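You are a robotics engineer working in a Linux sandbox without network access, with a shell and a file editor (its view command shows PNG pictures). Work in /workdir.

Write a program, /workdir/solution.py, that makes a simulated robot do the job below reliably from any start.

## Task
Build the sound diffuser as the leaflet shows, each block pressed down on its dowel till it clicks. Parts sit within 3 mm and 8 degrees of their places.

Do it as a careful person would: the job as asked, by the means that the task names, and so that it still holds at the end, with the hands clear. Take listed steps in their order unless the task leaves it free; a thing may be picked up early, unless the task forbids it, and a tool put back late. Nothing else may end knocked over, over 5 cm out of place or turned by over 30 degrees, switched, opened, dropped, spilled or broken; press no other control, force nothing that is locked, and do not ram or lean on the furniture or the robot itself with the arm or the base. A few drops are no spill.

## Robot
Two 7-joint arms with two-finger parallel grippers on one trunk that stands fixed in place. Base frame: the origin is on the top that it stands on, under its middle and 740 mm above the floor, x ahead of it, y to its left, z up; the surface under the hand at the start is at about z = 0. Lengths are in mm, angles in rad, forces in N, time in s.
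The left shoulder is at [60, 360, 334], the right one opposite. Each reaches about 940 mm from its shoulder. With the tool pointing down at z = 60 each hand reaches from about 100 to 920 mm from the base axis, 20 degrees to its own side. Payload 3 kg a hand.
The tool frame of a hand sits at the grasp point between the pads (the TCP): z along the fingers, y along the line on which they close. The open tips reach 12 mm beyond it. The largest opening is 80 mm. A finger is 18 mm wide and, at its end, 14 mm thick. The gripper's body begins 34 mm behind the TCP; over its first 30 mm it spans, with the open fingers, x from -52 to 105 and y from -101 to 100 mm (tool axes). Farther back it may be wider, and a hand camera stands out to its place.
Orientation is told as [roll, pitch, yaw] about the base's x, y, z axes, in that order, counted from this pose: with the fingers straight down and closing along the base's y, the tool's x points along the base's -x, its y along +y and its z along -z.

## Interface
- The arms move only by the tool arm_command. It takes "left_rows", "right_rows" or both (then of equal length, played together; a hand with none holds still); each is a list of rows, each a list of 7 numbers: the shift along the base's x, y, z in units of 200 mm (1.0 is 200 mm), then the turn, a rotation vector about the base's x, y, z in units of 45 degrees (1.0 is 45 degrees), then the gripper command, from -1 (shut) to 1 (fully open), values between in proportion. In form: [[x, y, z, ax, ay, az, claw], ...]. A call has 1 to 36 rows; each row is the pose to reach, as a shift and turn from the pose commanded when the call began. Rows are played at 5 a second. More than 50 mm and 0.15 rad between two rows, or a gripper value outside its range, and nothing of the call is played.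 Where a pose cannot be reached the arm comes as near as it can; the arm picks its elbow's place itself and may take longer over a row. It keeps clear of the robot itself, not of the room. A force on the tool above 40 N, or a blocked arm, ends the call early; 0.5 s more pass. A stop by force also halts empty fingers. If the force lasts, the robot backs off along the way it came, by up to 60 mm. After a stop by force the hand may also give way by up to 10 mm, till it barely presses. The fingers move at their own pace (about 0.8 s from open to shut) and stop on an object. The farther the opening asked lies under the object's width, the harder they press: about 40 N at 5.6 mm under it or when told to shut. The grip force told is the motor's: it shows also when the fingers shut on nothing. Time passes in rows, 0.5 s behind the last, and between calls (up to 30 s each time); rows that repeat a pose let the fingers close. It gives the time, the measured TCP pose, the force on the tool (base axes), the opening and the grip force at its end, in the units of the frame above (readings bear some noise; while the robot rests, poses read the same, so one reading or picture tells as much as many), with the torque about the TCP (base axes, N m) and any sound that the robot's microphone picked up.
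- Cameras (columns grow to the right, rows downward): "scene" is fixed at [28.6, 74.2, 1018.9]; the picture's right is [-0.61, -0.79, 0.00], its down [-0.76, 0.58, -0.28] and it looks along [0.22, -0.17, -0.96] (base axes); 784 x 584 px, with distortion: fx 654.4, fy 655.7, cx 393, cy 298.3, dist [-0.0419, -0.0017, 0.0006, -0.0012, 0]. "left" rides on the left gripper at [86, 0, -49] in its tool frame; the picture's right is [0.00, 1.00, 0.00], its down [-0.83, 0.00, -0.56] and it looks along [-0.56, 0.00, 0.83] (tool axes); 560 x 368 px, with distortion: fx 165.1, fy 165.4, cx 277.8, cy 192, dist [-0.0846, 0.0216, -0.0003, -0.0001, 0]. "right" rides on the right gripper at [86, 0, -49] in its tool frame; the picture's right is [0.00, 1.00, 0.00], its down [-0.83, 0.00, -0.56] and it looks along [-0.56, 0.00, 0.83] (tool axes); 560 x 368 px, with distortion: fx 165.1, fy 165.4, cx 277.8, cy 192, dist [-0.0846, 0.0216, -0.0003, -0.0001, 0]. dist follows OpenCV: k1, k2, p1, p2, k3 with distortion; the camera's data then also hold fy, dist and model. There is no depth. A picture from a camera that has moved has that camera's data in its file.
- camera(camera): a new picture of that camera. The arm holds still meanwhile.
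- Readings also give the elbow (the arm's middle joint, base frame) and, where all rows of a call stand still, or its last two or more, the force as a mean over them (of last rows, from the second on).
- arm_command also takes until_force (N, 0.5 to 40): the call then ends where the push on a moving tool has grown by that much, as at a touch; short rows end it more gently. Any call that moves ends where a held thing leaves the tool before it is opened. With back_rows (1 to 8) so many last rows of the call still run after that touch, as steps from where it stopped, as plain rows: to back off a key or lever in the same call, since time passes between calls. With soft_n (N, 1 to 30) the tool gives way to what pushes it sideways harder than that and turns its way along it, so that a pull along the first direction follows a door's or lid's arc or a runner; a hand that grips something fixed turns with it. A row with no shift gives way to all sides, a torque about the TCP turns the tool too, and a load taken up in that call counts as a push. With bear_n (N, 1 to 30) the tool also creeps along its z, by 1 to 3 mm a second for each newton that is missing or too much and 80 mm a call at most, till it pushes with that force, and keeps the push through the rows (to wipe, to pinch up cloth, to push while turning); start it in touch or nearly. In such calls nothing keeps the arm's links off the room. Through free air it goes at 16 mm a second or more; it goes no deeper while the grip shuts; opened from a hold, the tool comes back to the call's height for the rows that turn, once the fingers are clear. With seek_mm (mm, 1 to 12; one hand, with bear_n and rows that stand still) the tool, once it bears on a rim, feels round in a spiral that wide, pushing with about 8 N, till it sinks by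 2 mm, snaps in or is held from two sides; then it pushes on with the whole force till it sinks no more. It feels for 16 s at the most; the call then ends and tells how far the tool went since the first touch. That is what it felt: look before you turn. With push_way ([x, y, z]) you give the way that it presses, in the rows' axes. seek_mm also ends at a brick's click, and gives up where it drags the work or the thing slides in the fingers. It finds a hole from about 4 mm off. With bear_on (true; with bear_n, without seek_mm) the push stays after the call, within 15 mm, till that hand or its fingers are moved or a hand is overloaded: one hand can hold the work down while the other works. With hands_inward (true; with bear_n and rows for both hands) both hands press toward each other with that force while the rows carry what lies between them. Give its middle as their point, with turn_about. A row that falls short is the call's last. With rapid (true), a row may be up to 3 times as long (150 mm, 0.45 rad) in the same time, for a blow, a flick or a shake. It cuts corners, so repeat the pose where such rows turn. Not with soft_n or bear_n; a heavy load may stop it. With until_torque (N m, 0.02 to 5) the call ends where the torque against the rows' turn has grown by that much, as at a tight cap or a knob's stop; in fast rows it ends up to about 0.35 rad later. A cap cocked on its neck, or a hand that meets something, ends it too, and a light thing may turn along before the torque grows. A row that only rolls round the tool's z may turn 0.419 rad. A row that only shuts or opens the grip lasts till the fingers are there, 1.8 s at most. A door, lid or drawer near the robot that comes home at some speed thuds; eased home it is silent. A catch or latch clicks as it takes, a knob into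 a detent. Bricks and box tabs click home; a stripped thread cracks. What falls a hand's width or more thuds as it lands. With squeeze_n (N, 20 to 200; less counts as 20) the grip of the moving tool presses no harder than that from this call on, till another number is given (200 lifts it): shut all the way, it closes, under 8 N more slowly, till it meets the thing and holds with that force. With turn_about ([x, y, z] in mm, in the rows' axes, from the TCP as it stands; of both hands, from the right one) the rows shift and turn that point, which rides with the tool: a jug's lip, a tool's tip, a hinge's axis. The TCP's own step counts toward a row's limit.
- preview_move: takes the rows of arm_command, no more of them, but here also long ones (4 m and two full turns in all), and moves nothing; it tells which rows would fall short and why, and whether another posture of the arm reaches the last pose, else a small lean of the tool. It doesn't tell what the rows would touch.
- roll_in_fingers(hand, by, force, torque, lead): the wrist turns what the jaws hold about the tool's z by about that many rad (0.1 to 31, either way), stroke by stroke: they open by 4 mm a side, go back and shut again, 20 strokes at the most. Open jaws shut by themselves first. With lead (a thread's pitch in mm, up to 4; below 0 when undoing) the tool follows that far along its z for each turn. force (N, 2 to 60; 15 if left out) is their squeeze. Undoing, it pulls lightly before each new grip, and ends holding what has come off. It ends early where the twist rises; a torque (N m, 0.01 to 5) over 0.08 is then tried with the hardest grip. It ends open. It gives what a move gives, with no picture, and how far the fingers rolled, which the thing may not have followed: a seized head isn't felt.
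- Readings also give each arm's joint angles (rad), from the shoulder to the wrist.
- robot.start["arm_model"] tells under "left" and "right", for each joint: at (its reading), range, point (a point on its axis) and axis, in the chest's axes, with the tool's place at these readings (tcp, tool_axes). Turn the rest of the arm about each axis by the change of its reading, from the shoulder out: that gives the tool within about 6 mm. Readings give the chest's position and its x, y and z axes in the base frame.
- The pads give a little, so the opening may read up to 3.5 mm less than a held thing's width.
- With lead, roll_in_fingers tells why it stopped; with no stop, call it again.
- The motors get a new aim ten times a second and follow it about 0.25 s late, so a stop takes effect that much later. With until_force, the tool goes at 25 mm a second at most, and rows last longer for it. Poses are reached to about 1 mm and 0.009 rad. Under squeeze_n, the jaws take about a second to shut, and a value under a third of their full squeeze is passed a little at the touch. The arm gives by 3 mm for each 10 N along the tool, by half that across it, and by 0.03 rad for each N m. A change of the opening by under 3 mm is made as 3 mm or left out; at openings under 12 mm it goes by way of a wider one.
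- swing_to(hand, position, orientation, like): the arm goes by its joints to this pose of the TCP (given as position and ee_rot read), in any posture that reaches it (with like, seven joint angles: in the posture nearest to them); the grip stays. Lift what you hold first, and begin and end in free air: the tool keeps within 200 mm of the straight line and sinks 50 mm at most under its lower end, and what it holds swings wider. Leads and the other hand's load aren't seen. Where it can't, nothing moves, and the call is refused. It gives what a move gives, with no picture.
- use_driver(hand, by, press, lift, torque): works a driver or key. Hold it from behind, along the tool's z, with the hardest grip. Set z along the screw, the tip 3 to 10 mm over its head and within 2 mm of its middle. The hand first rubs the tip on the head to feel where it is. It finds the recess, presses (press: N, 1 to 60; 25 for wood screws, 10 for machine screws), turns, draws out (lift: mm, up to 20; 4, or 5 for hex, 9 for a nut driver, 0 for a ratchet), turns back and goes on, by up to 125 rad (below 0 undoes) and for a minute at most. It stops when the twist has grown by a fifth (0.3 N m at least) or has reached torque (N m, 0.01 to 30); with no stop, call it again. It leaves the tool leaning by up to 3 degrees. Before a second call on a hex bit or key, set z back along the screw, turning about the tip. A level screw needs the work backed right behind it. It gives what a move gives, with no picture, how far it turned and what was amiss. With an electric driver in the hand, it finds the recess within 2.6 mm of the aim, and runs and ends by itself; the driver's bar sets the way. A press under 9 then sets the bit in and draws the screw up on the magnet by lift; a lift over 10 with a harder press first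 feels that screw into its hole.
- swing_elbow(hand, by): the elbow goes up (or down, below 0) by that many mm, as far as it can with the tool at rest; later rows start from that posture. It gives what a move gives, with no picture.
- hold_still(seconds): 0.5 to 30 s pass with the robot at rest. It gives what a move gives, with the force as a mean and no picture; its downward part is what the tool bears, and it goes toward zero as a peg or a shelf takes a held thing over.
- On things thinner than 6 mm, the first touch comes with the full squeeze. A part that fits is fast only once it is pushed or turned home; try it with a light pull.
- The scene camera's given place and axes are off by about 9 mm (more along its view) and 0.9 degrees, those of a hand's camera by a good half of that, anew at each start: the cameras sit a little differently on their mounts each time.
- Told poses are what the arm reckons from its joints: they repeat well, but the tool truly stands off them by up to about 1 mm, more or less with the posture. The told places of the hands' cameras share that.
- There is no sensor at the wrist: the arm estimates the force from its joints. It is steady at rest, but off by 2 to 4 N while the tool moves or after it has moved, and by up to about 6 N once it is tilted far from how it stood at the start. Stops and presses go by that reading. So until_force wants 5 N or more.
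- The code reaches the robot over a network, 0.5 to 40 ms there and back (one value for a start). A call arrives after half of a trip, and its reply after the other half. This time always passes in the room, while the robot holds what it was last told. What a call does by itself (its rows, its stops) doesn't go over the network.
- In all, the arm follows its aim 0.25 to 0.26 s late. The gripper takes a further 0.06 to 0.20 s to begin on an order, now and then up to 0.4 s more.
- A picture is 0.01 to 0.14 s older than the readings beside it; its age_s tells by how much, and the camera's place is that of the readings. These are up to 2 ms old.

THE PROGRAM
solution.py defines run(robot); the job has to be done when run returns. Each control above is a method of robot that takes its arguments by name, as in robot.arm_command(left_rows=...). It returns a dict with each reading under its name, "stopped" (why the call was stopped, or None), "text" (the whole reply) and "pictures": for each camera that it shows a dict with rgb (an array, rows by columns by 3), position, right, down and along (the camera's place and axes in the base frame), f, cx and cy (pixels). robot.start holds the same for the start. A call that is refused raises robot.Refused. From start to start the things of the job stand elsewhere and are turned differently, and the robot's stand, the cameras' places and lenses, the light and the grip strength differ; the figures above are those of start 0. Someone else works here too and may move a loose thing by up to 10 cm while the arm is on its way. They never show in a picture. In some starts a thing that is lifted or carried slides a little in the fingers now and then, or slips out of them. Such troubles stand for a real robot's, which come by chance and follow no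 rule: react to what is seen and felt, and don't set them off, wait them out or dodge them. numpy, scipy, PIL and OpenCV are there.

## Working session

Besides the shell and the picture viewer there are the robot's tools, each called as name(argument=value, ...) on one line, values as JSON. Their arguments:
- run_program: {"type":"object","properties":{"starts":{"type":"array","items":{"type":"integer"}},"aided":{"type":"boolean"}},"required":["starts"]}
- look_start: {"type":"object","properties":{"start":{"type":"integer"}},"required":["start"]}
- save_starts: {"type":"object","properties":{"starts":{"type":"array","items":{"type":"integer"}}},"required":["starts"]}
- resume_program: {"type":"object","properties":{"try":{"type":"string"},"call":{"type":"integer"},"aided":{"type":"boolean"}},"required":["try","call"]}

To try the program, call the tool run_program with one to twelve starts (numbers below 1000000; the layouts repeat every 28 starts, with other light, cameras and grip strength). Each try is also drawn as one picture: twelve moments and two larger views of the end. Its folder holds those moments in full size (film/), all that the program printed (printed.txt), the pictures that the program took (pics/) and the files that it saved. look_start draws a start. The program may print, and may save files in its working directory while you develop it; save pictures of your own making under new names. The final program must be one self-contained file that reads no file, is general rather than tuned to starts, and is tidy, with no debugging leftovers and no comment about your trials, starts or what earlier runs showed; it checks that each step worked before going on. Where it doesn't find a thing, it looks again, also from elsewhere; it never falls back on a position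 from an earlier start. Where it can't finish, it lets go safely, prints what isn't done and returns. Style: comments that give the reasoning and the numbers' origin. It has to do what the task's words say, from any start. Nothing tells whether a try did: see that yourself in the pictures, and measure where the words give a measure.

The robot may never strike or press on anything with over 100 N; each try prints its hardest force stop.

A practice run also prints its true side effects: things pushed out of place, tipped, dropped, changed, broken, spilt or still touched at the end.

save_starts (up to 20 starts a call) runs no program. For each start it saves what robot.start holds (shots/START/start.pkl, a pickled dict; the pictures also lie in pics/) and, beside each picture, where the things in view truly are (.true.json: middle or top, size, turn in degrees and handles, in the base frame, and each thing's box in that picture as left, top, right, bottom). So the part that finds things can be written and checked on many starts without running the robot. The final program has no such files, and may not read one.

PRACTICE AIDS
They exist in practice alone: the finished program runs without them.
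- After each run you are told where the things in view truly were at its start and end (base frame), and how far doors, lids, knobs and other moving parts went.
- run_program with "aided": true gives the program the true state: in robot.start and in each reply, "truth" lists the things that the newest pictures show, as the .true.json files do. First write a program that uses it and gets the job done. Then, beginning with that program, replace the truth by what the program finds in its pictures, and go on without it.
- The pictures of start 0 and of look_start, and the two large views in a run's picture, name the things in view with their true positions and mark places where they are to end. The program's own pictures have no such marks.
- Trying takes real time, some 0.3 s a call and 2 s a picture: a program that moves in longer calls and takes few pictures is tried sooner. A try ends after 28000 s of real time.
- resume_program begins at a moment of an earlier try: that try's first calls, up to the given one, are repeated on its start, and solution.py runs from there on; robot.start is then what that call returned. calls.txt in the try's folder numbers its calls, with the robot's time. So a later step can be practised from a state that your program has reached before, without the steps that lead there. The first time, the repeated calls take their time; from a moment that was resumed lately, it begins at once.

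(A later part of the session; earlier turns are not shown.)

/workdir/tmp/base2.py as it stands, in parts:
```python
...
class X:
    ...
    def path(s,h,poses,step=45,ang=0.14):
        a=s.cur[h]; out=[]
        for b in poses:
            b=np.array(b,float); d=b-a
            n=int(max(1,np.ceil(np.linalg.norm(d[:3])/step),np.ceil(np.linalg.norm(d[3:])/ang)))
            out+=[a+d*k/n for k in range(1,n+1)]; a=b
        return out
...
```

run_program(starts=[13,16,17,19,21,23,24,26,27], aided=true)

```text
start 13: the program ran to its end; ended at 65 s after 37 calls; force stops 0; side effects: none; picture: runs/010_start13/film.png
truly, at the start (base frame, mm): diffuser backboard middle [258.0, 27.0, 17.0], turned -90.0 degrees; pale wooden block middle [228.0, 359.0, 17.0], turned -90.0 degrees; pale wooden block middle [210.0, -150.0, 17.0], turned -87.0 degrees; pale wooden block middle [214.0, 271.0, 17.0], turned 67.0 degrees; pale wooden block middle [210.0, -225.0, 17.0], turned -88.0 degrees; honey wooden block middle [210.0, -300.0, 29.0], turned -89.0 degrees; honey wooden block middle [47.0, 186.0, 19.0], turned 59.0 degrees; honey wooden block middle [285.0, -150.0, 29.0], turned -86.0 degrees; honey wooden block middle [285.0, 370.0, 29.0], turned -92.0 degrees; honey wooden block middle [285.0, 295.0, 29.0], turned -92.0 degrees; red wooden block middle [285.0, -225.0, 42.0], turned -86.0 degrees; red wooden block middle [285.0, 220.0, 42.0], turned -93.0 degrees; red wooden block middle [285.0, -300.0, 42.0], turned -89.0 degrees; red wooden block middle [360.0, -150.0, 42.0], turned -88.0 degrees; dark wooden block middle [360.0, 370.0, 54.0], turned -94.0 degrees; dark wooden block middle [360.0, -225.0, 54.0], turned -87.0 degrees
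truly, at the end (base frame, mm): diffuser backboard middle [258.0, 27.0, 17.0], turned -90.0 degrees; pale wooden block middle [228.0, 359.0, 17.0], turned -90.0 degrees; pale wooden block middle [210.0, -150.0, 17.0], turned -87.0 degrees; pale wooden block middle [214.0, 271.0, 17.0], turned 67.0 degrees; pale wooden block middle [210.0, -225.0, 17.0], turned -88.0 degrees; honey wooden block middle [210.0, -300.0, 29.0], turned -89.0 degrees; honey wooden block middle [47.0, 186.0, 19.0], turned 59.0 degrees; honey wooden block middle [285.0, -150.0, 29.0], turned -86.0 degrees; honey wooden block middle [285.0, 370.0, 29.0], turned -92.0 degrees; honey wooden block middle [285.0, 295.0, 29.0], turned -92.0 degrees; red wooden block middle [285.0, -225.0, 42.0], turned -86.0 degrees; red wooden block middle [285.0, 220.0, 42.0], turned -93.0 degrees; red wooden block middle [285.0, -300.0, 42.0], turned -89.0 degrees; red wooden block middle [360.0, -150.0, 42.0], turned -88.0 degrees; dark wooden block middle [360.0, 370.0, 54.0], turned -94.0 degrees; dark wooden block middle [360.0, -225.0, 54.0], turned -87.0 degrees

start 16: the program ran to its end; ended at 62 s after 37 calls; force stops 0; side effects: none; picture: runs/010_start16/film.png
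truly, at the start (base frame, mm): diffuser backboard middle [251.0, -52.0, 17.0], turned -92.0 degrees; pale wooden block middle [210.0, 270.0, 17.0], turned -90.0 degrees; pale wooden block middle [210.0, -250.0, 17.0], turned -87.0 degrees; pale wooden block middle [129.0, 212.0, 13.0], turned 179.0 degrees; pale wooden block middle [210.0, -325.0, 17.0], turned -88.0 degrees; honey wooden block middle [210.0, -400.0, 29.0], turned -89.0 degrees; honey wooden block middle [61.0, 103.0, 19.0], turned -23.0 degrees; honey wooden block middle [285.0, -250.0, 29.0], turned -86.0 degrees; honey wooden block middle [285.0, 270.0, 29.0], turned -92.0 degrees; honey wooden block middle [285.0, 195.0, 29.0], turned -92.0 degrees; red wooden block middle [285.0, -325.0, 42.0], turned -86.0 degrees; red wooden block middle [285.0, 120.0, 42.0], turned -93.0 degrees; red wooden block middle [285.0, -400.0, 42.0], turned -89.0 degrees; red wooden block middle [360.0, -250.0, 42.0], turned -88.0 degrees; dark wooden block middle [360.0, 270.0, 54.0], turned -94.0 degrees; dark wooden block middle [360.0, -325.0, 54.0], turned -87.0 degrees
truly, at the end (base frame, mm): diffuser backboard middle [251.0, -52.0, 17.0], turned -92.0 degrees; pale wooden block middle [210.0, 270.0, 17.0], turned -90.0 degrees; pale wooden block middle [210.0, -250.0, 17.0], turned -87.0 degrees; pale wooden block middle [129.0, 212.0, 13.0], turned 179.0 degrees; pale wooden block middle [210.0, -325.0, 17.0], turned -88.0 degrees; honey wooden block middle [210.0, -400.0, 29.0], turned -89.0 degrees; honey wooden block middle [61.0, 103.0, 19.0], turned -23.0 degrees; honey wooden block middle [285.0, -250.0, 29.0], turned -86.0 degrees; honey wooden block middle [285.0, 270.0, 29.0], turned -92.0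 degrees; honey wooden block middle [285.0, 195.0, 29.0], turned -92.0 degrees; red wooden block middle [285.0, -325.0, 42.0], turned -86.0 degrees; red wooden block middle [285.0, 120.0, 42.0], turned -93.0 degrees; red wooden block middle [285.0, -400.0, 42.0], turned -89.0 degrees; red wooden block middle [360.0, -250.0, 42.0], turned -88.0 degrees; dark wooden block middle [360.0, 270.0, 54.0], turned -94.0 degrees; dark wooden block middle [360.0, -325.0, 54.0], turned -87.0 degrees

start 17: the program ran to its end; ended at 62 s after 37 calls; force stops 0; side effects: none; picture: runs/010_start17/film.png
truly, at the start (base frame, mm): diffuser backboard middle [267.0, -58.0, 17.0], turned -91.0 degrees; pale wooden block middle [225.0, 175.0, 17.0], turned -180.0 degrees; pale wooden block middle [210.0, -250.0, 17.0], turned -87.0 degrees; pale wooden block middle [130.0, 237.0, 13.0], turned 157.0 degrees; pale wooden block middle [210.0, -325.0, 17.0], turned -88.0 degrees; honey wooden block middle [210.0, -400.0, 29.0], turned -89.0 degrees; honey wooden block middle [117.0, 136.0, 19.0], turned 65.0 degrees; honey wooden block middle [285.0, -250.0, 29.0], turned -86.0 degrees; honey wooden block middle [285.0, 270.0, 29.0], turned -92.0 degrees; honey wooden block middle [285.0, 195.0, 29.0], turned -92.0 degrees; red wooden block middle [285.0, -325.0, 42.0], turned -86.0 degrees; red wooden block middle [285.0, 120.0, 42.0], turned -93.0 degrees; red wooden block middle [285.0, -400.0, 42.0], turned -89.0 degrees; red wooden block middle [360.0, -250.0, 42.0], turned -88.0 degrees; dark wooden block middle [360.0, 270.0, 54.0], turned -94.0 degrees; dark wooden block middle [360.0, -325.0, 54.0], turned -87.0 degrees
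truly, at the end (base frame, mm): diffuser backboard middle [267.0, -58.0, 17.0], turned -91.0 degrees; pale wooden block middle [225.0, 175.0, 17.0], turned -180.0 degrees; pale wooden block middle [210.0, -250.0, 17.0], turned -87.0 degrees; pale wooden block middle [130.0, 237.0, 13.0], turned 157.0 degrees; pale wooden block middle [210.0, -325.0, 17.0], turned -88.0 degrees; honey wooden block middle [210.0, -400.0, 29.0], turned -89.0 degrees; honey wooden block middle [117.0, 136.0, 19.0], turned 65.0 degrees; honey wooden block middle [285.0, -250.0, 29.0], turned -86.0 degrees; honey wooden block middle [285.0, 270.0, 29.0], turned -92.0 degrees; honey wooden block middle [285.0, 195.0, 29.0], turned -92.0 degrees; red wooden block middle [285.0, -325.0, 42.0], turned -86.0 degrees; red wooden block middle [285.0, 120.0, 42.0], turned -93.0 degrees; red wooden block middle [285.0, -400.0, 42.0], turned -89.0 degrees; red wooden block middle [360.0, -250.0, 42.0], turned -88.0 degrees; dark wooden block middle [360.0, 270.0, 54.0], turned -94.0 degrees; dark wooden block middle [360.0, -325.0, 54.0], turned -87.0 degrees

start 19: the program ran to its end; ended at 66 s after 37 calls; force stops 0; side effects: none; picture: runs/010_start19/film.png
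truly, at the start (base frame, mm): diffuser backboard middle [252.0, -17.0, 17.0], turned -95.0 degrees; pale wooden block middle [210.0, 320.0, 17.0], turned -90.0 degrees; pale wooden block middle [210.0, -200.0, 17.0], turned -87.0 degrees; pale wooden block middle [120.0, 214.0, 13.0], turned -150.0 degrees; pale wooden block middle [210.0, -275.0, 17.0], turned -88.0 degrees; honey wooden block middle [210.0, -350.0, 29.0], turned -89.0 degrees; honey wooden block middle [93.0, 142.0, 19.0], turned -92.0 degrees; honey wooden block middle [285.0, -200.0, 29.0], turned -86.0 degrees; honey wooden block middle [285.0, 320.0, 29.0], turned -92.0 degrees; honey wooden block middle [285.0, 245.0, 29.0], turned -92.0 degrees; red wooden block middle [285.0, -275.0, 42.0], turned -86.0 degrees; red wooden block middle [285.0, 170.0, 42.0], turned -93.0 degrees; red wooden block middle [285.0, -350.0, 42.0], turned -89.0 degrees; red wooden block middle [360.0, -200.0, 42.0], turned -88.0 degrees; dark wooden block middle [360.0, 320.0, 54.0], turned -94.0 degrees; dark wooden block middle [360.0, -275.0, 54.0], turned -87.0 degrees
truly, at the end (base frame, mm): diffuser backboard middle [252.0, -17.0, 17.0], turned -95.0 degrees; pale wooden block middle [210.0, 320.0, 17.0], turned -90.0 degrees; pale wooden block middle [210.0, -200.0, 17.0], turned -87.0 degrees; pale wooden block middle [120.0, 214.0, 13.0], turned -150.0 degrees; pale wooden block middle [210.0, -275.0, 17.0], turned -88.0 degrees; honey wooden block middle [210.0, -350.0, 29.0], turned -89.0 degrees; honey wooden block middle [93.0, 142.0, 19.0], turned -92.0 degrees; honey wooden block middle [285.0, -200.0, 29.0], turned -86.0 degrees; honey wooden block middle [285.0, 320.0, 29.0], turned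 -92.0 degrees; honey wooden block middle [285.0, 245.0, 29.0], turned -92.0 degrees; red wooden block middle [285.0, -275.0, 42.0], turned -86.0 degrees; red wooden block middle [285.0, 170.0, 42.0], turned -93.0 degrees; red wooden block middle [285.0, -350.0, 42.0], turned -89.0 degrees; red wooden block middle [360.0, -200.0, 42.0], turned -88.0 degrees; dark wooden block middle [360.0, 320.0, 54.0], turned -94.0 degrees; dark wooden block middle [360.0, -275.0, 54.0], turned -87.0 degrees

start 21: the program ran to its end; ended at 64 s after 37 calls; force stops 0; side effects: none; picture: runs/010_start21/film.png
truly, at the start (base frame, mm): diffuser backboard middle [274.0, 35.0, 17.0], turned -90.0 degrees; pale wooden block middle [237.0, 367.0, 17.0], turned -90.0 degrees; pale wooden block middle [210.0, -150.0, 17.0], turned -87.0 degrees; pale wooden block middle [236.0, 292.0, 17.0], turned -94.0 degrees; pale wooden block middle [210.0, -225.0, 17.0], turned -88.0 degrees; honey wooden block middle [210.0, -300.0, 29.0], turned -89.0 degrees; honey wooden block middle [141.0, 225.0, 19.0], turned -81.0 degrees; honey wooden block middle [285.0, -150.0, 29.0], turned -86.0 degrees; honey wooden block middle [312.0, 366.0, 29.0], turned -92.0 degrees; honey wooden block middle [311.0, 291.0, 29.0], turned -92.0 degrees; red wooden block middle [285.0, -225.0, 42.0], turned -86.0 degrees; red wooden block middle [311.0, 216.0, 42.0], turned -94.0 degrees; red wooden block middle [285.0, -300.0, 42.0], turned -89.0 degrees; red wooden block middle [360.0, -150.0, 42.0], turned -88.0 degrees; dark wooden block middle [387.0, 366.0, 54.0], turned -94.0 degrees; dark wooden block middle [360.0, -225.0, 54.0], turned -87.0 degrees
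truly, at the end (base frame, mm): diffuser backboard middle [274.0, 35.0, 17.0], turned -90.0 degrees; pale wooden block middle [237.0, 367.0, 17.0], turned -90.0 degrees; pale wooden block middle [210.0, -150.0, 17.0], turned -87.0 degrees; pale wooden block middle [236.0, 292.0, 17.0], turned -94.0 degrees; pale wooden block middle [210.0, -225.0, 17.0], turned -88.0 degrees; honey wooden block middle [210.0, -300.0, 29.0], turned -89.0 degrees; honey wooden block middle [141.0, 225.0, 19.0], turned -81.0 degrees; honey wooden block middle [285.0, -150.0, 29.0], turned -86.0 degrees; honey wooden block middle [312.0, 366.0, 29.0], turned -92.0 degrees; honey wooden block middle [311.0, 291.0, 29.0], turned -92.0 degrees; red wooden block middle [285.0, -225.0, 42.0], turned -86.0 degrees; red wooden block middle [311.0, 216.0, 42.0], turned -94.0 degrees; red wooden block middle [285.0, -300.0, 42.0], turned -89.0 degrees; red wooden block middle [360.0, -150.0, 42.0], turned -88.0 degrees; dark wooden block middle [387.0, 366.0, 54.0], turned -94.0 degrees; dark wooden block middle [360.0, -225.0, 54.0], turned -87.0 degrees

start 23: the program ran to its end; ended at 66 s after 37 calls; force stops 0; side effects: none; picture: runs/010_start23/film.png
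truly, at the start (base frame, mm): diffuser backboard middle [263.0, -52.0, 17.0], turned -91.0 degrees; pale wooden block middle [224.0, 213.0, 17.0], turned 114.0 degrees; pale wooden block middle [210.0, -250.0, 17.0], turned -87.0 degrees; pale wooden block middle [122.0, 151.0, 13.0], turned -173.0 degrees; pale wooden block middle [210.0, -325.0, 17.0], turned -88.0 degrees; honey wooden block middle [210.0, -400.0, 29.0], turned -89.0 degrees; honey wooden block middle [64.0, 93.0, 19.0], turned -94.0 degrees; honey wooden block middle [285.0, -250.0, 29.0], turned -86.0 degrees; honey wooden block middle [285.0, 270.0, 29.0], turned -92.0 degrees; honey wooden block middle [285.0, 195.0, 29.0], turned -92.0 degrees; red wooden block middle [285.0, -325.0, 42.0], turned -86.0 degrees; red wooden block middle [285.0, 120.0, 42.0], turned -93.0 degrees; red wooden block middle [285.0, -400.0, 42.0], turned -89.0 degrees; red wooden block middle [360.0, -250.0, 42.0], turned -88.0 degrees; dark wooden block middle [360.0, 270.0, 54.0], turned -94.0 degrees; dark wooden block middle [360.0, -325.0, 54.0], turned -87.0 degrees
truly, at the end (base frame, mm): diffuser backboard middle [263.0, -52.0, 17.0], turned -91.0 degrees; pale wooden block middle [224.0, 213.0, 17.0], turned 114.0 degrees; pale wooden block middle [210.0, -250.0, 17.0], turned -87.0 degrees; pale wooden block middle [122.0, 151.0, 13.0], turned -173.0 degrees; pale wooden block middle [210.0, -325.0, 17.0], turned -88.0 degrees; honey wooden block middle [210.0, -400.0, 29.0], turned -89.0 degrees; honey wooden block middle [64.0, 93.0, 19.0], turned -94.0 degrees; honey wooden block middle [285.0, -250.0, 29.0], turned -86.0 degrees; honey wooden block middle [285.0, 270.0, 29.0], turned -92.0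 degrees; honey wooden block middle [285.0, 195.0, 29.0], turned -92.0 degrees; red wooden block middle [285.0, -325.0, 42.0], turned -86.0 degrees; red wooden block middle [285.0, 120.0, 42.0], turned -93.0 degrees; red wooden block middle [285.0, -400.0, 42.0], turned -89.0 degrees; red wooden block middle [360.0, -250.0, 42.0], turned -88.0 degrees; dark wooden block middle [360.0, 270.0, 54.0], turned -94.0 degrees; dark wooden block middle [360.0, -325.0, 54.0], turned -87.0 degrees

start 24: the program ran to its end; ended at 62 s after 37 calls; force stops 0; side effects: none; picture: runs/010_start24/film.png
truly, at the start (base frame, mm): diffuser backboard middle [268.0, -72.0, 17.0], turned -91.0 degrees; pale wooden block middle [54.0, 138.0, 13.0], turned 121.0 degrees; pale wooden block middle [210.0, -250.0, 17.0], turned -87.0 degrees; pale wooden block middle [198.0, 275.0, 17.0], turned 113.0 degrees; pale wooden block middle [210.0, -325.0, 17.0], turned -88.0 degrees; honey wooden block middle [210.0, -400.0, 29.0], turned -89.0 degrees; honey wooden block middle [130.0, 118.0, 19.0], turned 73.0 degrees; honey wooden block middle [285.0, -250.0, 29.0], turned -86.0 degrees; honey wooden block middle [285.0, 270.0, 29.0], turned -92.0 degrees; honey wooden block middle [285.0, 195.0, 29.0], turned -92.0 degrees; red wooden block middle [285.0, -325.0, 42.0], turned -86.0 degrees; red wooden block middle [285.0, 120.0, 42.0], turned -93.0 degrees; red wooden block middle [285.0, -400.0, 42.0], turned -89.0 degrees; red wooden block middle [360.0, -250.0, 42.0], turned -88.0 degrees; dark wooden block middle [360.0, 270.0, 54.0], turned -94.0 degrees; dark wooden block middle [360.0, -325.0, 54.0], turned -87.0 degrees
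truly, at the end (base frame, mm): diffuser backboard middle [268.0, -72.0, 17.0], turned -91.0 degrees; pale wooden block middle [54.0, 138.0, 13.0], turned 121.0 degrees; pale wooden block middle [210.0, -250.0, 17.0], turned -87.0 degrees; pale wooden block middle [198.0, 275.0, 17.0], turned 113.0 degrees; pale wooden block middle [210.0, -325.0, 17.0], turned -88.0 degrees; honey wooden block middle [210.0, -400.0, 29.0], turned -89.0 degrees; honey wooden block middle [130.0, 118.0, 19.0], turned 73.0 degrees; honey wooden block middle [285.0, -250.0, 29.0], turned -86.0 degrees; honey wooden block middle [285.0, 270.0, 29.0], turned -92.0 degrees; honey wooden block middle [285.0, 195.0, 29.0], turned -92.0 degrees; red wooden block middle [285.0, -325.0, 42.0], turned -86.0 degrees; red wooden block middle [285.0, 120.0, 42.0], turned -93.0 degrees; red wooden block middle [285.0, -400.0, 42.0], turned -89.0 degrees; red wooden block middle [360.0, -250.0, 42.0], turned -88.0 degrees; dark wooden block middle [360.0, 270.0, 54.0], turned -94.0 degrees; dark wooden block middle [360.0, -325.0, 54.0], turned -87.0 degrees

start 26: the program ran to its end; ended at 62 s after 37 calls; force stops 0; side effects: none; picture: runs/010_start26/film.png
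truly, at the start (base frame, mm): diffuser backboard middle [259.0, -76.0, 17.0], turned -87.0 degrees; pale wooden block middle [211.0, 241.0, 17.0], turned -67.0 degrees; pale wooden block middle [210.0, -250.0, 17.0], turned -87.0 degrees; pale wooden block middle [46.0, 132.0, 13.0], turned -117.0 degrees; pale wooden block middle [210.0, -325.0, 17.0], turned -88.0 degrees; honey wooden block middle [210.0, -400.0, 29.0], turned -89.0 degrees; honey wooden block middle [210.0, 120.0, 29.0], turned -94.0 degrees; honey wooden block middle [285.0, -250.0, 29.0], turned -86.0 degrees; honey wooden block middle [285.0, 270.0, 29.0], turned -92.0 degrees; honey wooden block middle [285.0, 195.0, 29.0], turned -92.0 degrees; red wooden block middle [285.0, -325.0, 42.0], turned -86.0 degrees; red wooden block middle [285.0, 120.0, 42.0], turned -93.0 degrees; red wooden block middle [285.0, -400.0, 42.0], turned -89.0 degrees; red wooden block middle [360.0, -250.0, 42.0], turned -88.0 degrees; dark wooden block middle [360.0, 270.0, 54.0], turned -94.0 degrees; dark wooden block middle [360.0, -325.0, 54.0], turned -87.0 degrees
truly, at the end (base frame, mm): diffuser backboard middle [259.0, -76.0, 17.0], turned -87.0 degrees; pale wooden block middle [211.0, 241.0, 17.0], turned -67.0 degrees; pale wooden block middle [210.0, -250.0, 17.0], turned -87.0 degrees; pale wooden block middle [210.0, -325.0, 17.0], turned -88.0 degrees; honey wooden block middle [210.0, -400.0, 29.0], turned -89.0 degrees; honey wooden block middle [210.0, 120.0, 29.0], turned -94.0 degrees; honey wooden block middle [285.0, -250.0, 29.0], turned -86.0 degrees; honey wooden block middle [285.0, 270.0, 29.0], turned -92.0 degrees; honey wooden block middle [285.0, 195.0, 29.0], turned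 -92.0 degrees; red wooden block middle [285.0, -325.0, 42.0], turned -86.0 degrees; red wooden block middle [285.0, 120.0, 42.0], turned -93.0 degrees; red wooden block middle [285.0, -400.0, 42.0], turned -89.0 degrees; red wooden block middle [360.0, -250.0, 42.0], turned -88.0 degrees; dark wooden block middle [360.0, 270.0, 54.0], turned -94.0 degrees; dark wooden block middle [360.0, -325.0, 54.0], turned -87.0 degrees; dark wooden block middle [360.0, 195.0, 54.0], turned -90.0 degrees

start 27: the program ran to its end; ended at 63 s after 37 calls; force stops 0; side effects: none; picture: runs/010_start27/film.png
truly, at the start (base frame, mm): diffuser backboard middle [258.0, -75.0, 17.0], turned -86.0 degrees; pale wooden block middle [221.0, 127.0, 17.0], turned -7.0 degrees; pale wooden block middle [210.0, -250.0, 17.0], turned -87.0 degrees; pale wooden block middle [139.0, 172.0, 13.0], turned 50.0 degrees; pale wooden block middle [210.0, -325.0, 17.0], turned -88.0 degrees; honey wooden block middle [210.0, -400.0, 29.0], turned -89.0 degrees; honey wooden block middle [81.0, 100.0, 19.0], turned 126.0 degrees; honey wooden block middle [285.0, -250.0, 29.0], turned -86.0 degrees; honey wooden block middle [285.0, 270.0, 29.0], turned -92.0 degrees; honey wooden block middle [285.0, 195.0, 29.0], turned -92.0 degrees; red wooden block middle [285.0, -325.0, 42.0], turned -86.0 degrees; red wooden block middle [285.0, 120.0, 42.0], turned -93.0 degrees; red wooden block middle [285.0, -400.0, 42.0], turned -89.0 degrees; red wooden block middle [360.0, -250.0, 42.0], turned -88.0 degrees; dark wooden block middle [360.0, 270.0, 54.0], turned -94.0 degrees; dark wooden block middle [360.0, -325.0, 54.0], turned -87.0 degrees
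truly, at the end (base frame, mm): diffuser backboard middle [258.0, -75.0, 17.0], turned -86.0 degrees; pale wooden block middle [221.0, 127.0, 17.0], turned -7.0 degrees; pale wooden block middle [210.0, -250.0, 17.0], turned -87.0 degrees; pale wooden block middle [139.0, 172.0, 13.0], turned 50.0 degrees; pale wooden block middle [210.0, -325.0, 17.0], turned -88.0 degrees; honey wooden block middle [210.0, -400.0, 29.0], turned -89.0 degrees; honey wooden block middle [81.0, 100.0, 19.0], turned 126.0 degrees; honey wooden block middle [285.0, -250.0, 29.0], turned -86.0 degrees; honey wooden block middle [285.0, 270.0, 29.0], turned -92.0 degrees; honey wooden block middle [285.0, 195.0, 29.0], turned -92.0 degrees; red wooden block middle [285.0, -325.0, 42.0], turned -86.0 degrees; red wooden block middle [285.0, 120.0, 42.0], turned -93.0 degrees; red wooden block middle [285.0, -400.0, 42.0], turned -89.0 degrees; red wooden block middle [360.0, -250.0, 42.0], turned -88.0 degrees; dark wooden block middle [360.0, 270.0, 54.0], turned -94.0 degrees; dark wooden block middle [360.0, -325.0, 54.0], turned -87.0 degrees
```

```bash
cd /workdir; mkdir -p data; cat > tmp/mk.py <<'E'
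import pickle,glob,re,numpy as np
A={}
for d in sorted(glob.glob('runs/00[89]_*')+glob.glob('runs/010_*')):
    s=int(d.split('start')[1]); log=pickle.load(open(d+'/log.pkl','rb'))
    T={}
    for e in log:
        for t in e['truth']:
            k=(t['name'],)+tuple(t['centre'])
            if not any(k[0]==j[0] and np.abs(np.subtract(k[1:],j[1:])).max()<3 for j in T): T[k]=t
    B=[t for t in T.values() if 'block' in t['name']]
    A[s]=dict(dir=d,things=list(T.values()))
    print(s,len(B),' '.join(f"{t['name'][:2]}({t['centre'][0]:.0f},{t['centre'][1]:.0f})y{t['yaw']:.0f}{'L' if t['tilt'] else ''}" for t in B if (t['centre'][0]<265 and t['centre'][1]>0) or t['tilt']))
pickle.dump(A,open('data/truth.pkl','wb'))
print({(t['name'],tuple(t['size'])) for a in A.values() for t in a['things']})
E
python3 tmp/mk.py
```

```text
1 18 pa(118,175)y30 pa(197,132)y164 ho(41,149)y3L
12 17 pa(224,277)y-90 pa(133,218)y108 ho(104,109)y-82L
14 17 pa(216,136)y141 pa(108,109)y-136 ho(197,205)y-3L
15 17 pa(216,213)y-73 pa(131,167)y-171 ho(107,85)y-127L
18 18 pa(210,270)y-90 pa(193,178)y177 ho(115,136)y-91L
20 18 pa(140,232)y95 pa(141,155)y-82 ho(201,178)y-2L
22 16 pa(216,409)y-137 pa(235,316)y-46 ho(120,466)y-137L
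25 17 pa(224,222)y-60 pa(65,145)y53 ho(122,224)y-111L
4 16 pa(213,204)y-163 pa(116,196)y28 ho(61,90)y-120L
9 16 pa(136,205)y173 pa(210,195)y-94 ho(100,122)y-155L
0 15 pa(137,233)y128 pa(212,146)y-82 ho(130,98)y-147L
10 15 pa(126,229)y-7 pa(125,95)y-67 ho(195,191)y-79L
11 15 pa(207,300)y-50 pa(36,203)y163 ho(224,208)y-2L
2 15 pa(43,223)y171 pa(220,299)y-116 ho(210,220)y-94
3 15 pa(210,270)y-90 pa(225,183)y177 ho(46,146)y69L
5 15 pa(215,194)y75 pa(117,190)y117 ho(235,104)y-6L
6 15 pa(131,236)y72 pa(81,149)y20 ho(210,120)y-94
7 15 pa(53,148)y98 pa(210,195)y-94 ho(210,120)y-94
8 15 pa(210,270)y-90 pa(32,136)y-27 ho(216,191)y-153L
13 15 pa(228,359)y-90 pa(214,271)y67 ho(47,186)y59L
16 15 pa(210,270)y-90 pa(129,212)y179 ho(61,103)y-23L
17 15 pa(225,175)y-180 pa(130,237)y157 ho(117,136)y65L
19 15 pa(210,320)y-90 pa(120,214)y-150 ho(93,142)y-92L
21 15 pa(237,367)y-90 pa(236,292)y-94 ho(141,225)y-81L
23 15 pa(224,213)y114 pa(122,151)y-173 ho(64,93)y-94L
24 15 pa(54,138)y121 pa(198,275)y113 ho(130,118)y73L
26 16 pa(211,241)y-67 pa(46,132)y-117 ho(210,120)y-94
27 15 pa(221,127)y-7 pa(139,172)y50 ho(81,100)y126L
{('pale wooden block', (38.0, 38.0, 25.0)), ('diffuser backboard', (220.0, 195.0, 33.0)), ('honey wooden block', (38.0, 38.0, 50.0)), ('red wooden block', (38.0, 38.0, 75.0)), ('dark wooden block', (38.0, 38.0, 100.0))}
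```

```bash
cd /workdir; ls; ls tmp runs | head -80; cat tmp/base2.py; cat solution.py | tail -40
```

```text
data
pics
runs
shots
solution.py
start0
tmp
runs:
003_start0
004_start0
005_start0
006_start1
007_start14
007_start22
008_start1
008_start12
008_start14
008_start15
008_start18
008_start20
008_start22
008_start25
008_start4
008_start9
009_start0
009_start10
009_start11
009_start2
009_start3
009_start5
009_start6
009_start7
009_start8
010_start13
010_start16
010_start17
010_start19
010_start21
010_start23
010_start24
010_start26
010_start27

tmp:
a.png
base.py
base2.py
geo.py
m0.png
m1.png
m2.png
m3.png
m4.png
m5.png
m6.png
mk.py
mont.py
sheet.py
tr.py
tri.py
import numpy as np, time, pickle
from scipy.spatial.transform import Rotation as Rot
STD=('time','position','ee_rot','contact_force','ft_torque','gripper_width','grip_force','joint angles','elbow','chest','joints allow','stopped','stops so')
T0=np.diag([-1,1,-1.])
def ori(yaw,tilt): return Rot.from_euler('ZY',[yaw,tilt])
def wrap(a,p=2*np.pi): return (a+p/2)%p-p/2
class X:
    def __init__(s,robot):
        s.robot=robot; s.r=robot.start; s.claw={'left':1,'right':1}; s.log=[]
        s.cur={h:np.r_[s.r[h+'_position'],0,0] for h in s.claw}
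    def meas(s,h):
        return np.array(s.r[h+'_position']), Rot.from_euler('xyz',s.r[h+'_ee_rot'])
    def resync(s,h):
        p,R=s.meas(h); y,t,_=R.as_euler('ZYX'); s.cur[h]=np.r_[p,s.cur[h][3]+wrap(y-s.cur[h][3]),t]
    def rel(s,h,q):
        c=s.cur[h]
        return list((q[:3]-c[:3])/200)+list((ori(*q[3:])*ori(*c[3:]).inv()).as_rotvec()/(np.pi/4))+[s.claw[h]]
    def path(s,h,poses,step=45,ang=0.14):
        a=s.cur[h]; out=[]
        for b in poses:
            b=np.array(b,float); d=b-a
            n=int(max(1,np.ceil(np.linalg.norm(d[:3])/step),np.ceil(np.linalg.norm(d[3:])/ang)))
            out+=[a+d*k/n for k in range(1,n+1)]; a=b
        return out
    def show(s,h,tag):
        r=s.r
        extra=[l[:150] for l in r['text'].split('\n') if not any(k in l.split(':')[0] for k in STD+('mean force',))]
        print(tag,r['time'],r[h+'_position'],r[h+'_ee_rot'],'F',r[h+'_contact_force'],'w',r[h+'_gripper_width'],(r['stopped'] or '')[:90],extra or '')
    def go(s,h,*poses,step=45,hold=0,quiet=False,**k):
        P=s.path(h,poses,step); P+=[P[-1]]*hold
        while P:
            c,P=P[:36],P[36:]
            s.r=s.robot.arm_command(**{h+'_rows':[s.rel(h,q) for q in c]},**k)
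            s.cur[h]=c[-1]
            bad=s.r['stopped'] or 'out of reach' in s.r['text']
            if bad or k.get('bear_n'): s.resync(h)
            if bad: break
        if bad or not quiet: s.show(h,'go %s'%np.round(poses[-1],2).tolist())
        return s.r
    def prev(s,h,*poses):
        return s.robot.preview_move(**{h+'_rows':[s.rel(h,q) for q in s.path(h,poses,400,1.0)]})['text']
    def grip(s,h,c,**k):
        s.claw[h]=c; s.r=s.robot.arm_command(**{h+'_rows':[[0]*6+[c]]},**k); s.show(h,'grip')
    def cam(s,c,tag=''):
        r=s.robot.camera(camera=c); s.log.append(dict(cam=c,pic=r['pictures'][c],truth=r.get('truth'),read={k:v for k,v in s.r.items() if k not in('pictures','truth')},tag=tag)); return r
    def save(s): pickle.dump(s.log,open('log.pkl','wb'))
def campose(c,yaw,tilt):
    R=ori(yaw,tilt).as_matrix()@T0
    return np.r_[np.array(c)-R@[86,0,-49],yaw,tilt]
            out+=[a+d*k/n for k in range(1,n+1)]; a=b
        return out
    def show(s,h,tag):
        r=s.r
        extra=[l[:150] for l in r['text'].split('\n') if not any(k in l.split(':')[0] for k in STD+('mean force',))]
        print(tag,r['time'],r[h+'_position'],r[h+'_ee_rot'],'F',r[h+'_contact_force'],'w',r[h+'_gripper_width'],(r['stopped'] or '')[:90],extra or '')
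    def go(s,h,*poses,step=45,hold=0,quiet=False,**k):
        P=s.path(h,poses,step); P+=[P[-1]]*hold
        while P:
            c,P=P[:36],P[36:]
            s.r=s.robot.arm_command(**{h+'_rows':[s.rel(h,q) for q in c]},**k)
            s.cur[h]=c[-1]
            bad=s.r['stopped'] or 'out of reach' in s.r['text']
            if bad or k.get('bear_n'): s.resync(h)
            if bad: break
        if bad or not quiet: s.show(h,'go %s'%np.round(poses[-1],2).tolist())
        return s.r
    def prev(s,h,*poses):
        return s.robot.preview_move(**{h+'_rows':[s.rel(h,q) for q in s.path(h,poses,400,1.0)]})['text']
    def grip(s,h,c,**k):
        s.claw[h]=c; s.r=s.robot.arm_command(**{h+'_rows':[[0]*6+[c]]},**k); s.show(h,'grip')
    def cam(s,c,tag=''):
        r=s.robot.camera(camera=c); s.log.append(dict(cam=c,pic=r['pictures'][c],truth=r.get('truth'),read={k:v for k,v in s.r.items() if k not in('pictures','truth')},tag=tag)); return r
    def save(s): pickle.dump(s.log,open('log.pkl','wb'))
def campose(c,yaw,tilt):
    R=ori(yaw,tilt).as_matrix()@T0
    return np.r_[np.array(c)-R@[86,0,-49],yaw,tilt]
def run(robot):
    x=X(robot); D=np.pi/180
    by=[t for t in robot.start['truth'] if 'board' in t['name']][0]['centre']
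    for h,sg in (('left',1),('right',-1)):
        c=x.cur[h].copy(); c[2]=400
        x.go(h,c,[420,sg*560,400,sg*0.5,0],[100,sg*760,400,sg*1.5,0],quiet=True)
    for h,sg in (('right',-1),('left',1)):
        for c,yaw,tilt in (((220,sg*570,360),sg*50,25),((340,sg*330,390),0,25),((290,0,420),0,25),((290,-sg*130,380),-sg*60,20),((170,-sg*60,340),-sg*90,10),
                           ((by[0],by[1]+sg*60,250),-sg*90,10),((by[0]+50,by[1],250),-sg*160,10),((by[0]-40,by[1],240),0,0)):
            x.go(h,campose(c,yaw*D,tilt*D),hold=1,quiet=True); x.cam(h)
        x.go(h,[400,sg*200,400,0,0],[420,sg*560,400,sg*0.5,0],[100,sg*760,400,sg*1.5,0],quiet=True)
    x.cam('scene')
    x.save()
```

View /workdir/start0/pics/000_scene.png

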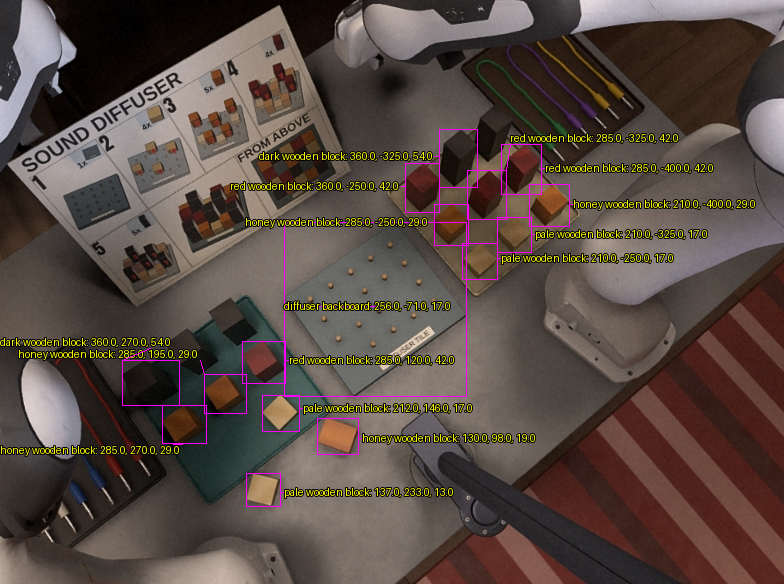

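```bash
cd /workdir; cat tmp/sheet.py; ls runs/009_start0/pics | head -50; python3 - <<'E'
import pickle,sys
sys.path.insert(0,'tmp')
import cv2,numpy as np
L=pickle.load(open('runs/009_start0/log.pkl','rb'))
ims=[l['pic']['rgb'] for l in L[:16]]
for k in range(2):
    s=ims[8*k:8*k+8]+[np.zeros_like(ims[0])]
    im=np.vstack([np.hstack(s[3*i:3*i+3]) for i in range(3)])
    cv2.imwrite(f'tmp/m{k}.png',im[...,::-1])
E
```

```text
import cv2,sys,numpy as np
def sheet(files,out,cols=2,scale=1.4,gamma=1.0):
    ims=[]
    for f in files:
        im=cv2.imread(f) if isinstance(f,str) else f
        im=cv2.resize(im,None,fx=scale,fy=scale,interpolation=cv2.INTER_CUBIC)
        if gamma!=1: im=(255*(im/255.)**gamma).astype(np.uint8)
        if isinstance(f,str): cv2.putText(im,f.split('/')[-1][:-4],(5,im.shape[0]-8),0,0.6,(0,255,0),1)
        ims.append(im)
    h=max(i.shape[0] for i in ims); w=max(i.shape[1] for i in ims)
    ims=[cv2.copyMakeBorder(i,0,h-i.shape[0],0,w-i.shape[1],0) for i in ims]
    while len(ims)%cols: ims.append(np.zeros_like(ims[0]))
    cv2.imwrite(out,np.vstack([np.hstack(ims[i:i+cols]) for i in range(0,len(ims),cols)]))
if __name__=='__main__':
    sheet(sys.argv[3:],'/workdir/tmp/a.png',int(sys.argv[1]),float(sys.argv[2]))
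000_left.json
000_left.png
000_right.json
000_right.png
000_scene.json
000_scene.png
005_right.json
005_right.png
008_right.json
008_right.png
010_right.json
010_right.png
012_right.json
012_right.png
015_right.json
015_right.png
017_right.json
017_right.png
019_right.json
019_right.png
022_right.json
022_right.png
026_left.json
026_left.png
028_left.json
028_left.png
031_left.json
031_left.png
033_left.json
033_left.png
035_left.json
035_left.png
038_left.json
038_left.png
040_left.json
040_left.png
043_left.json
043_left.png
046_scene.json
046_scene.png
```

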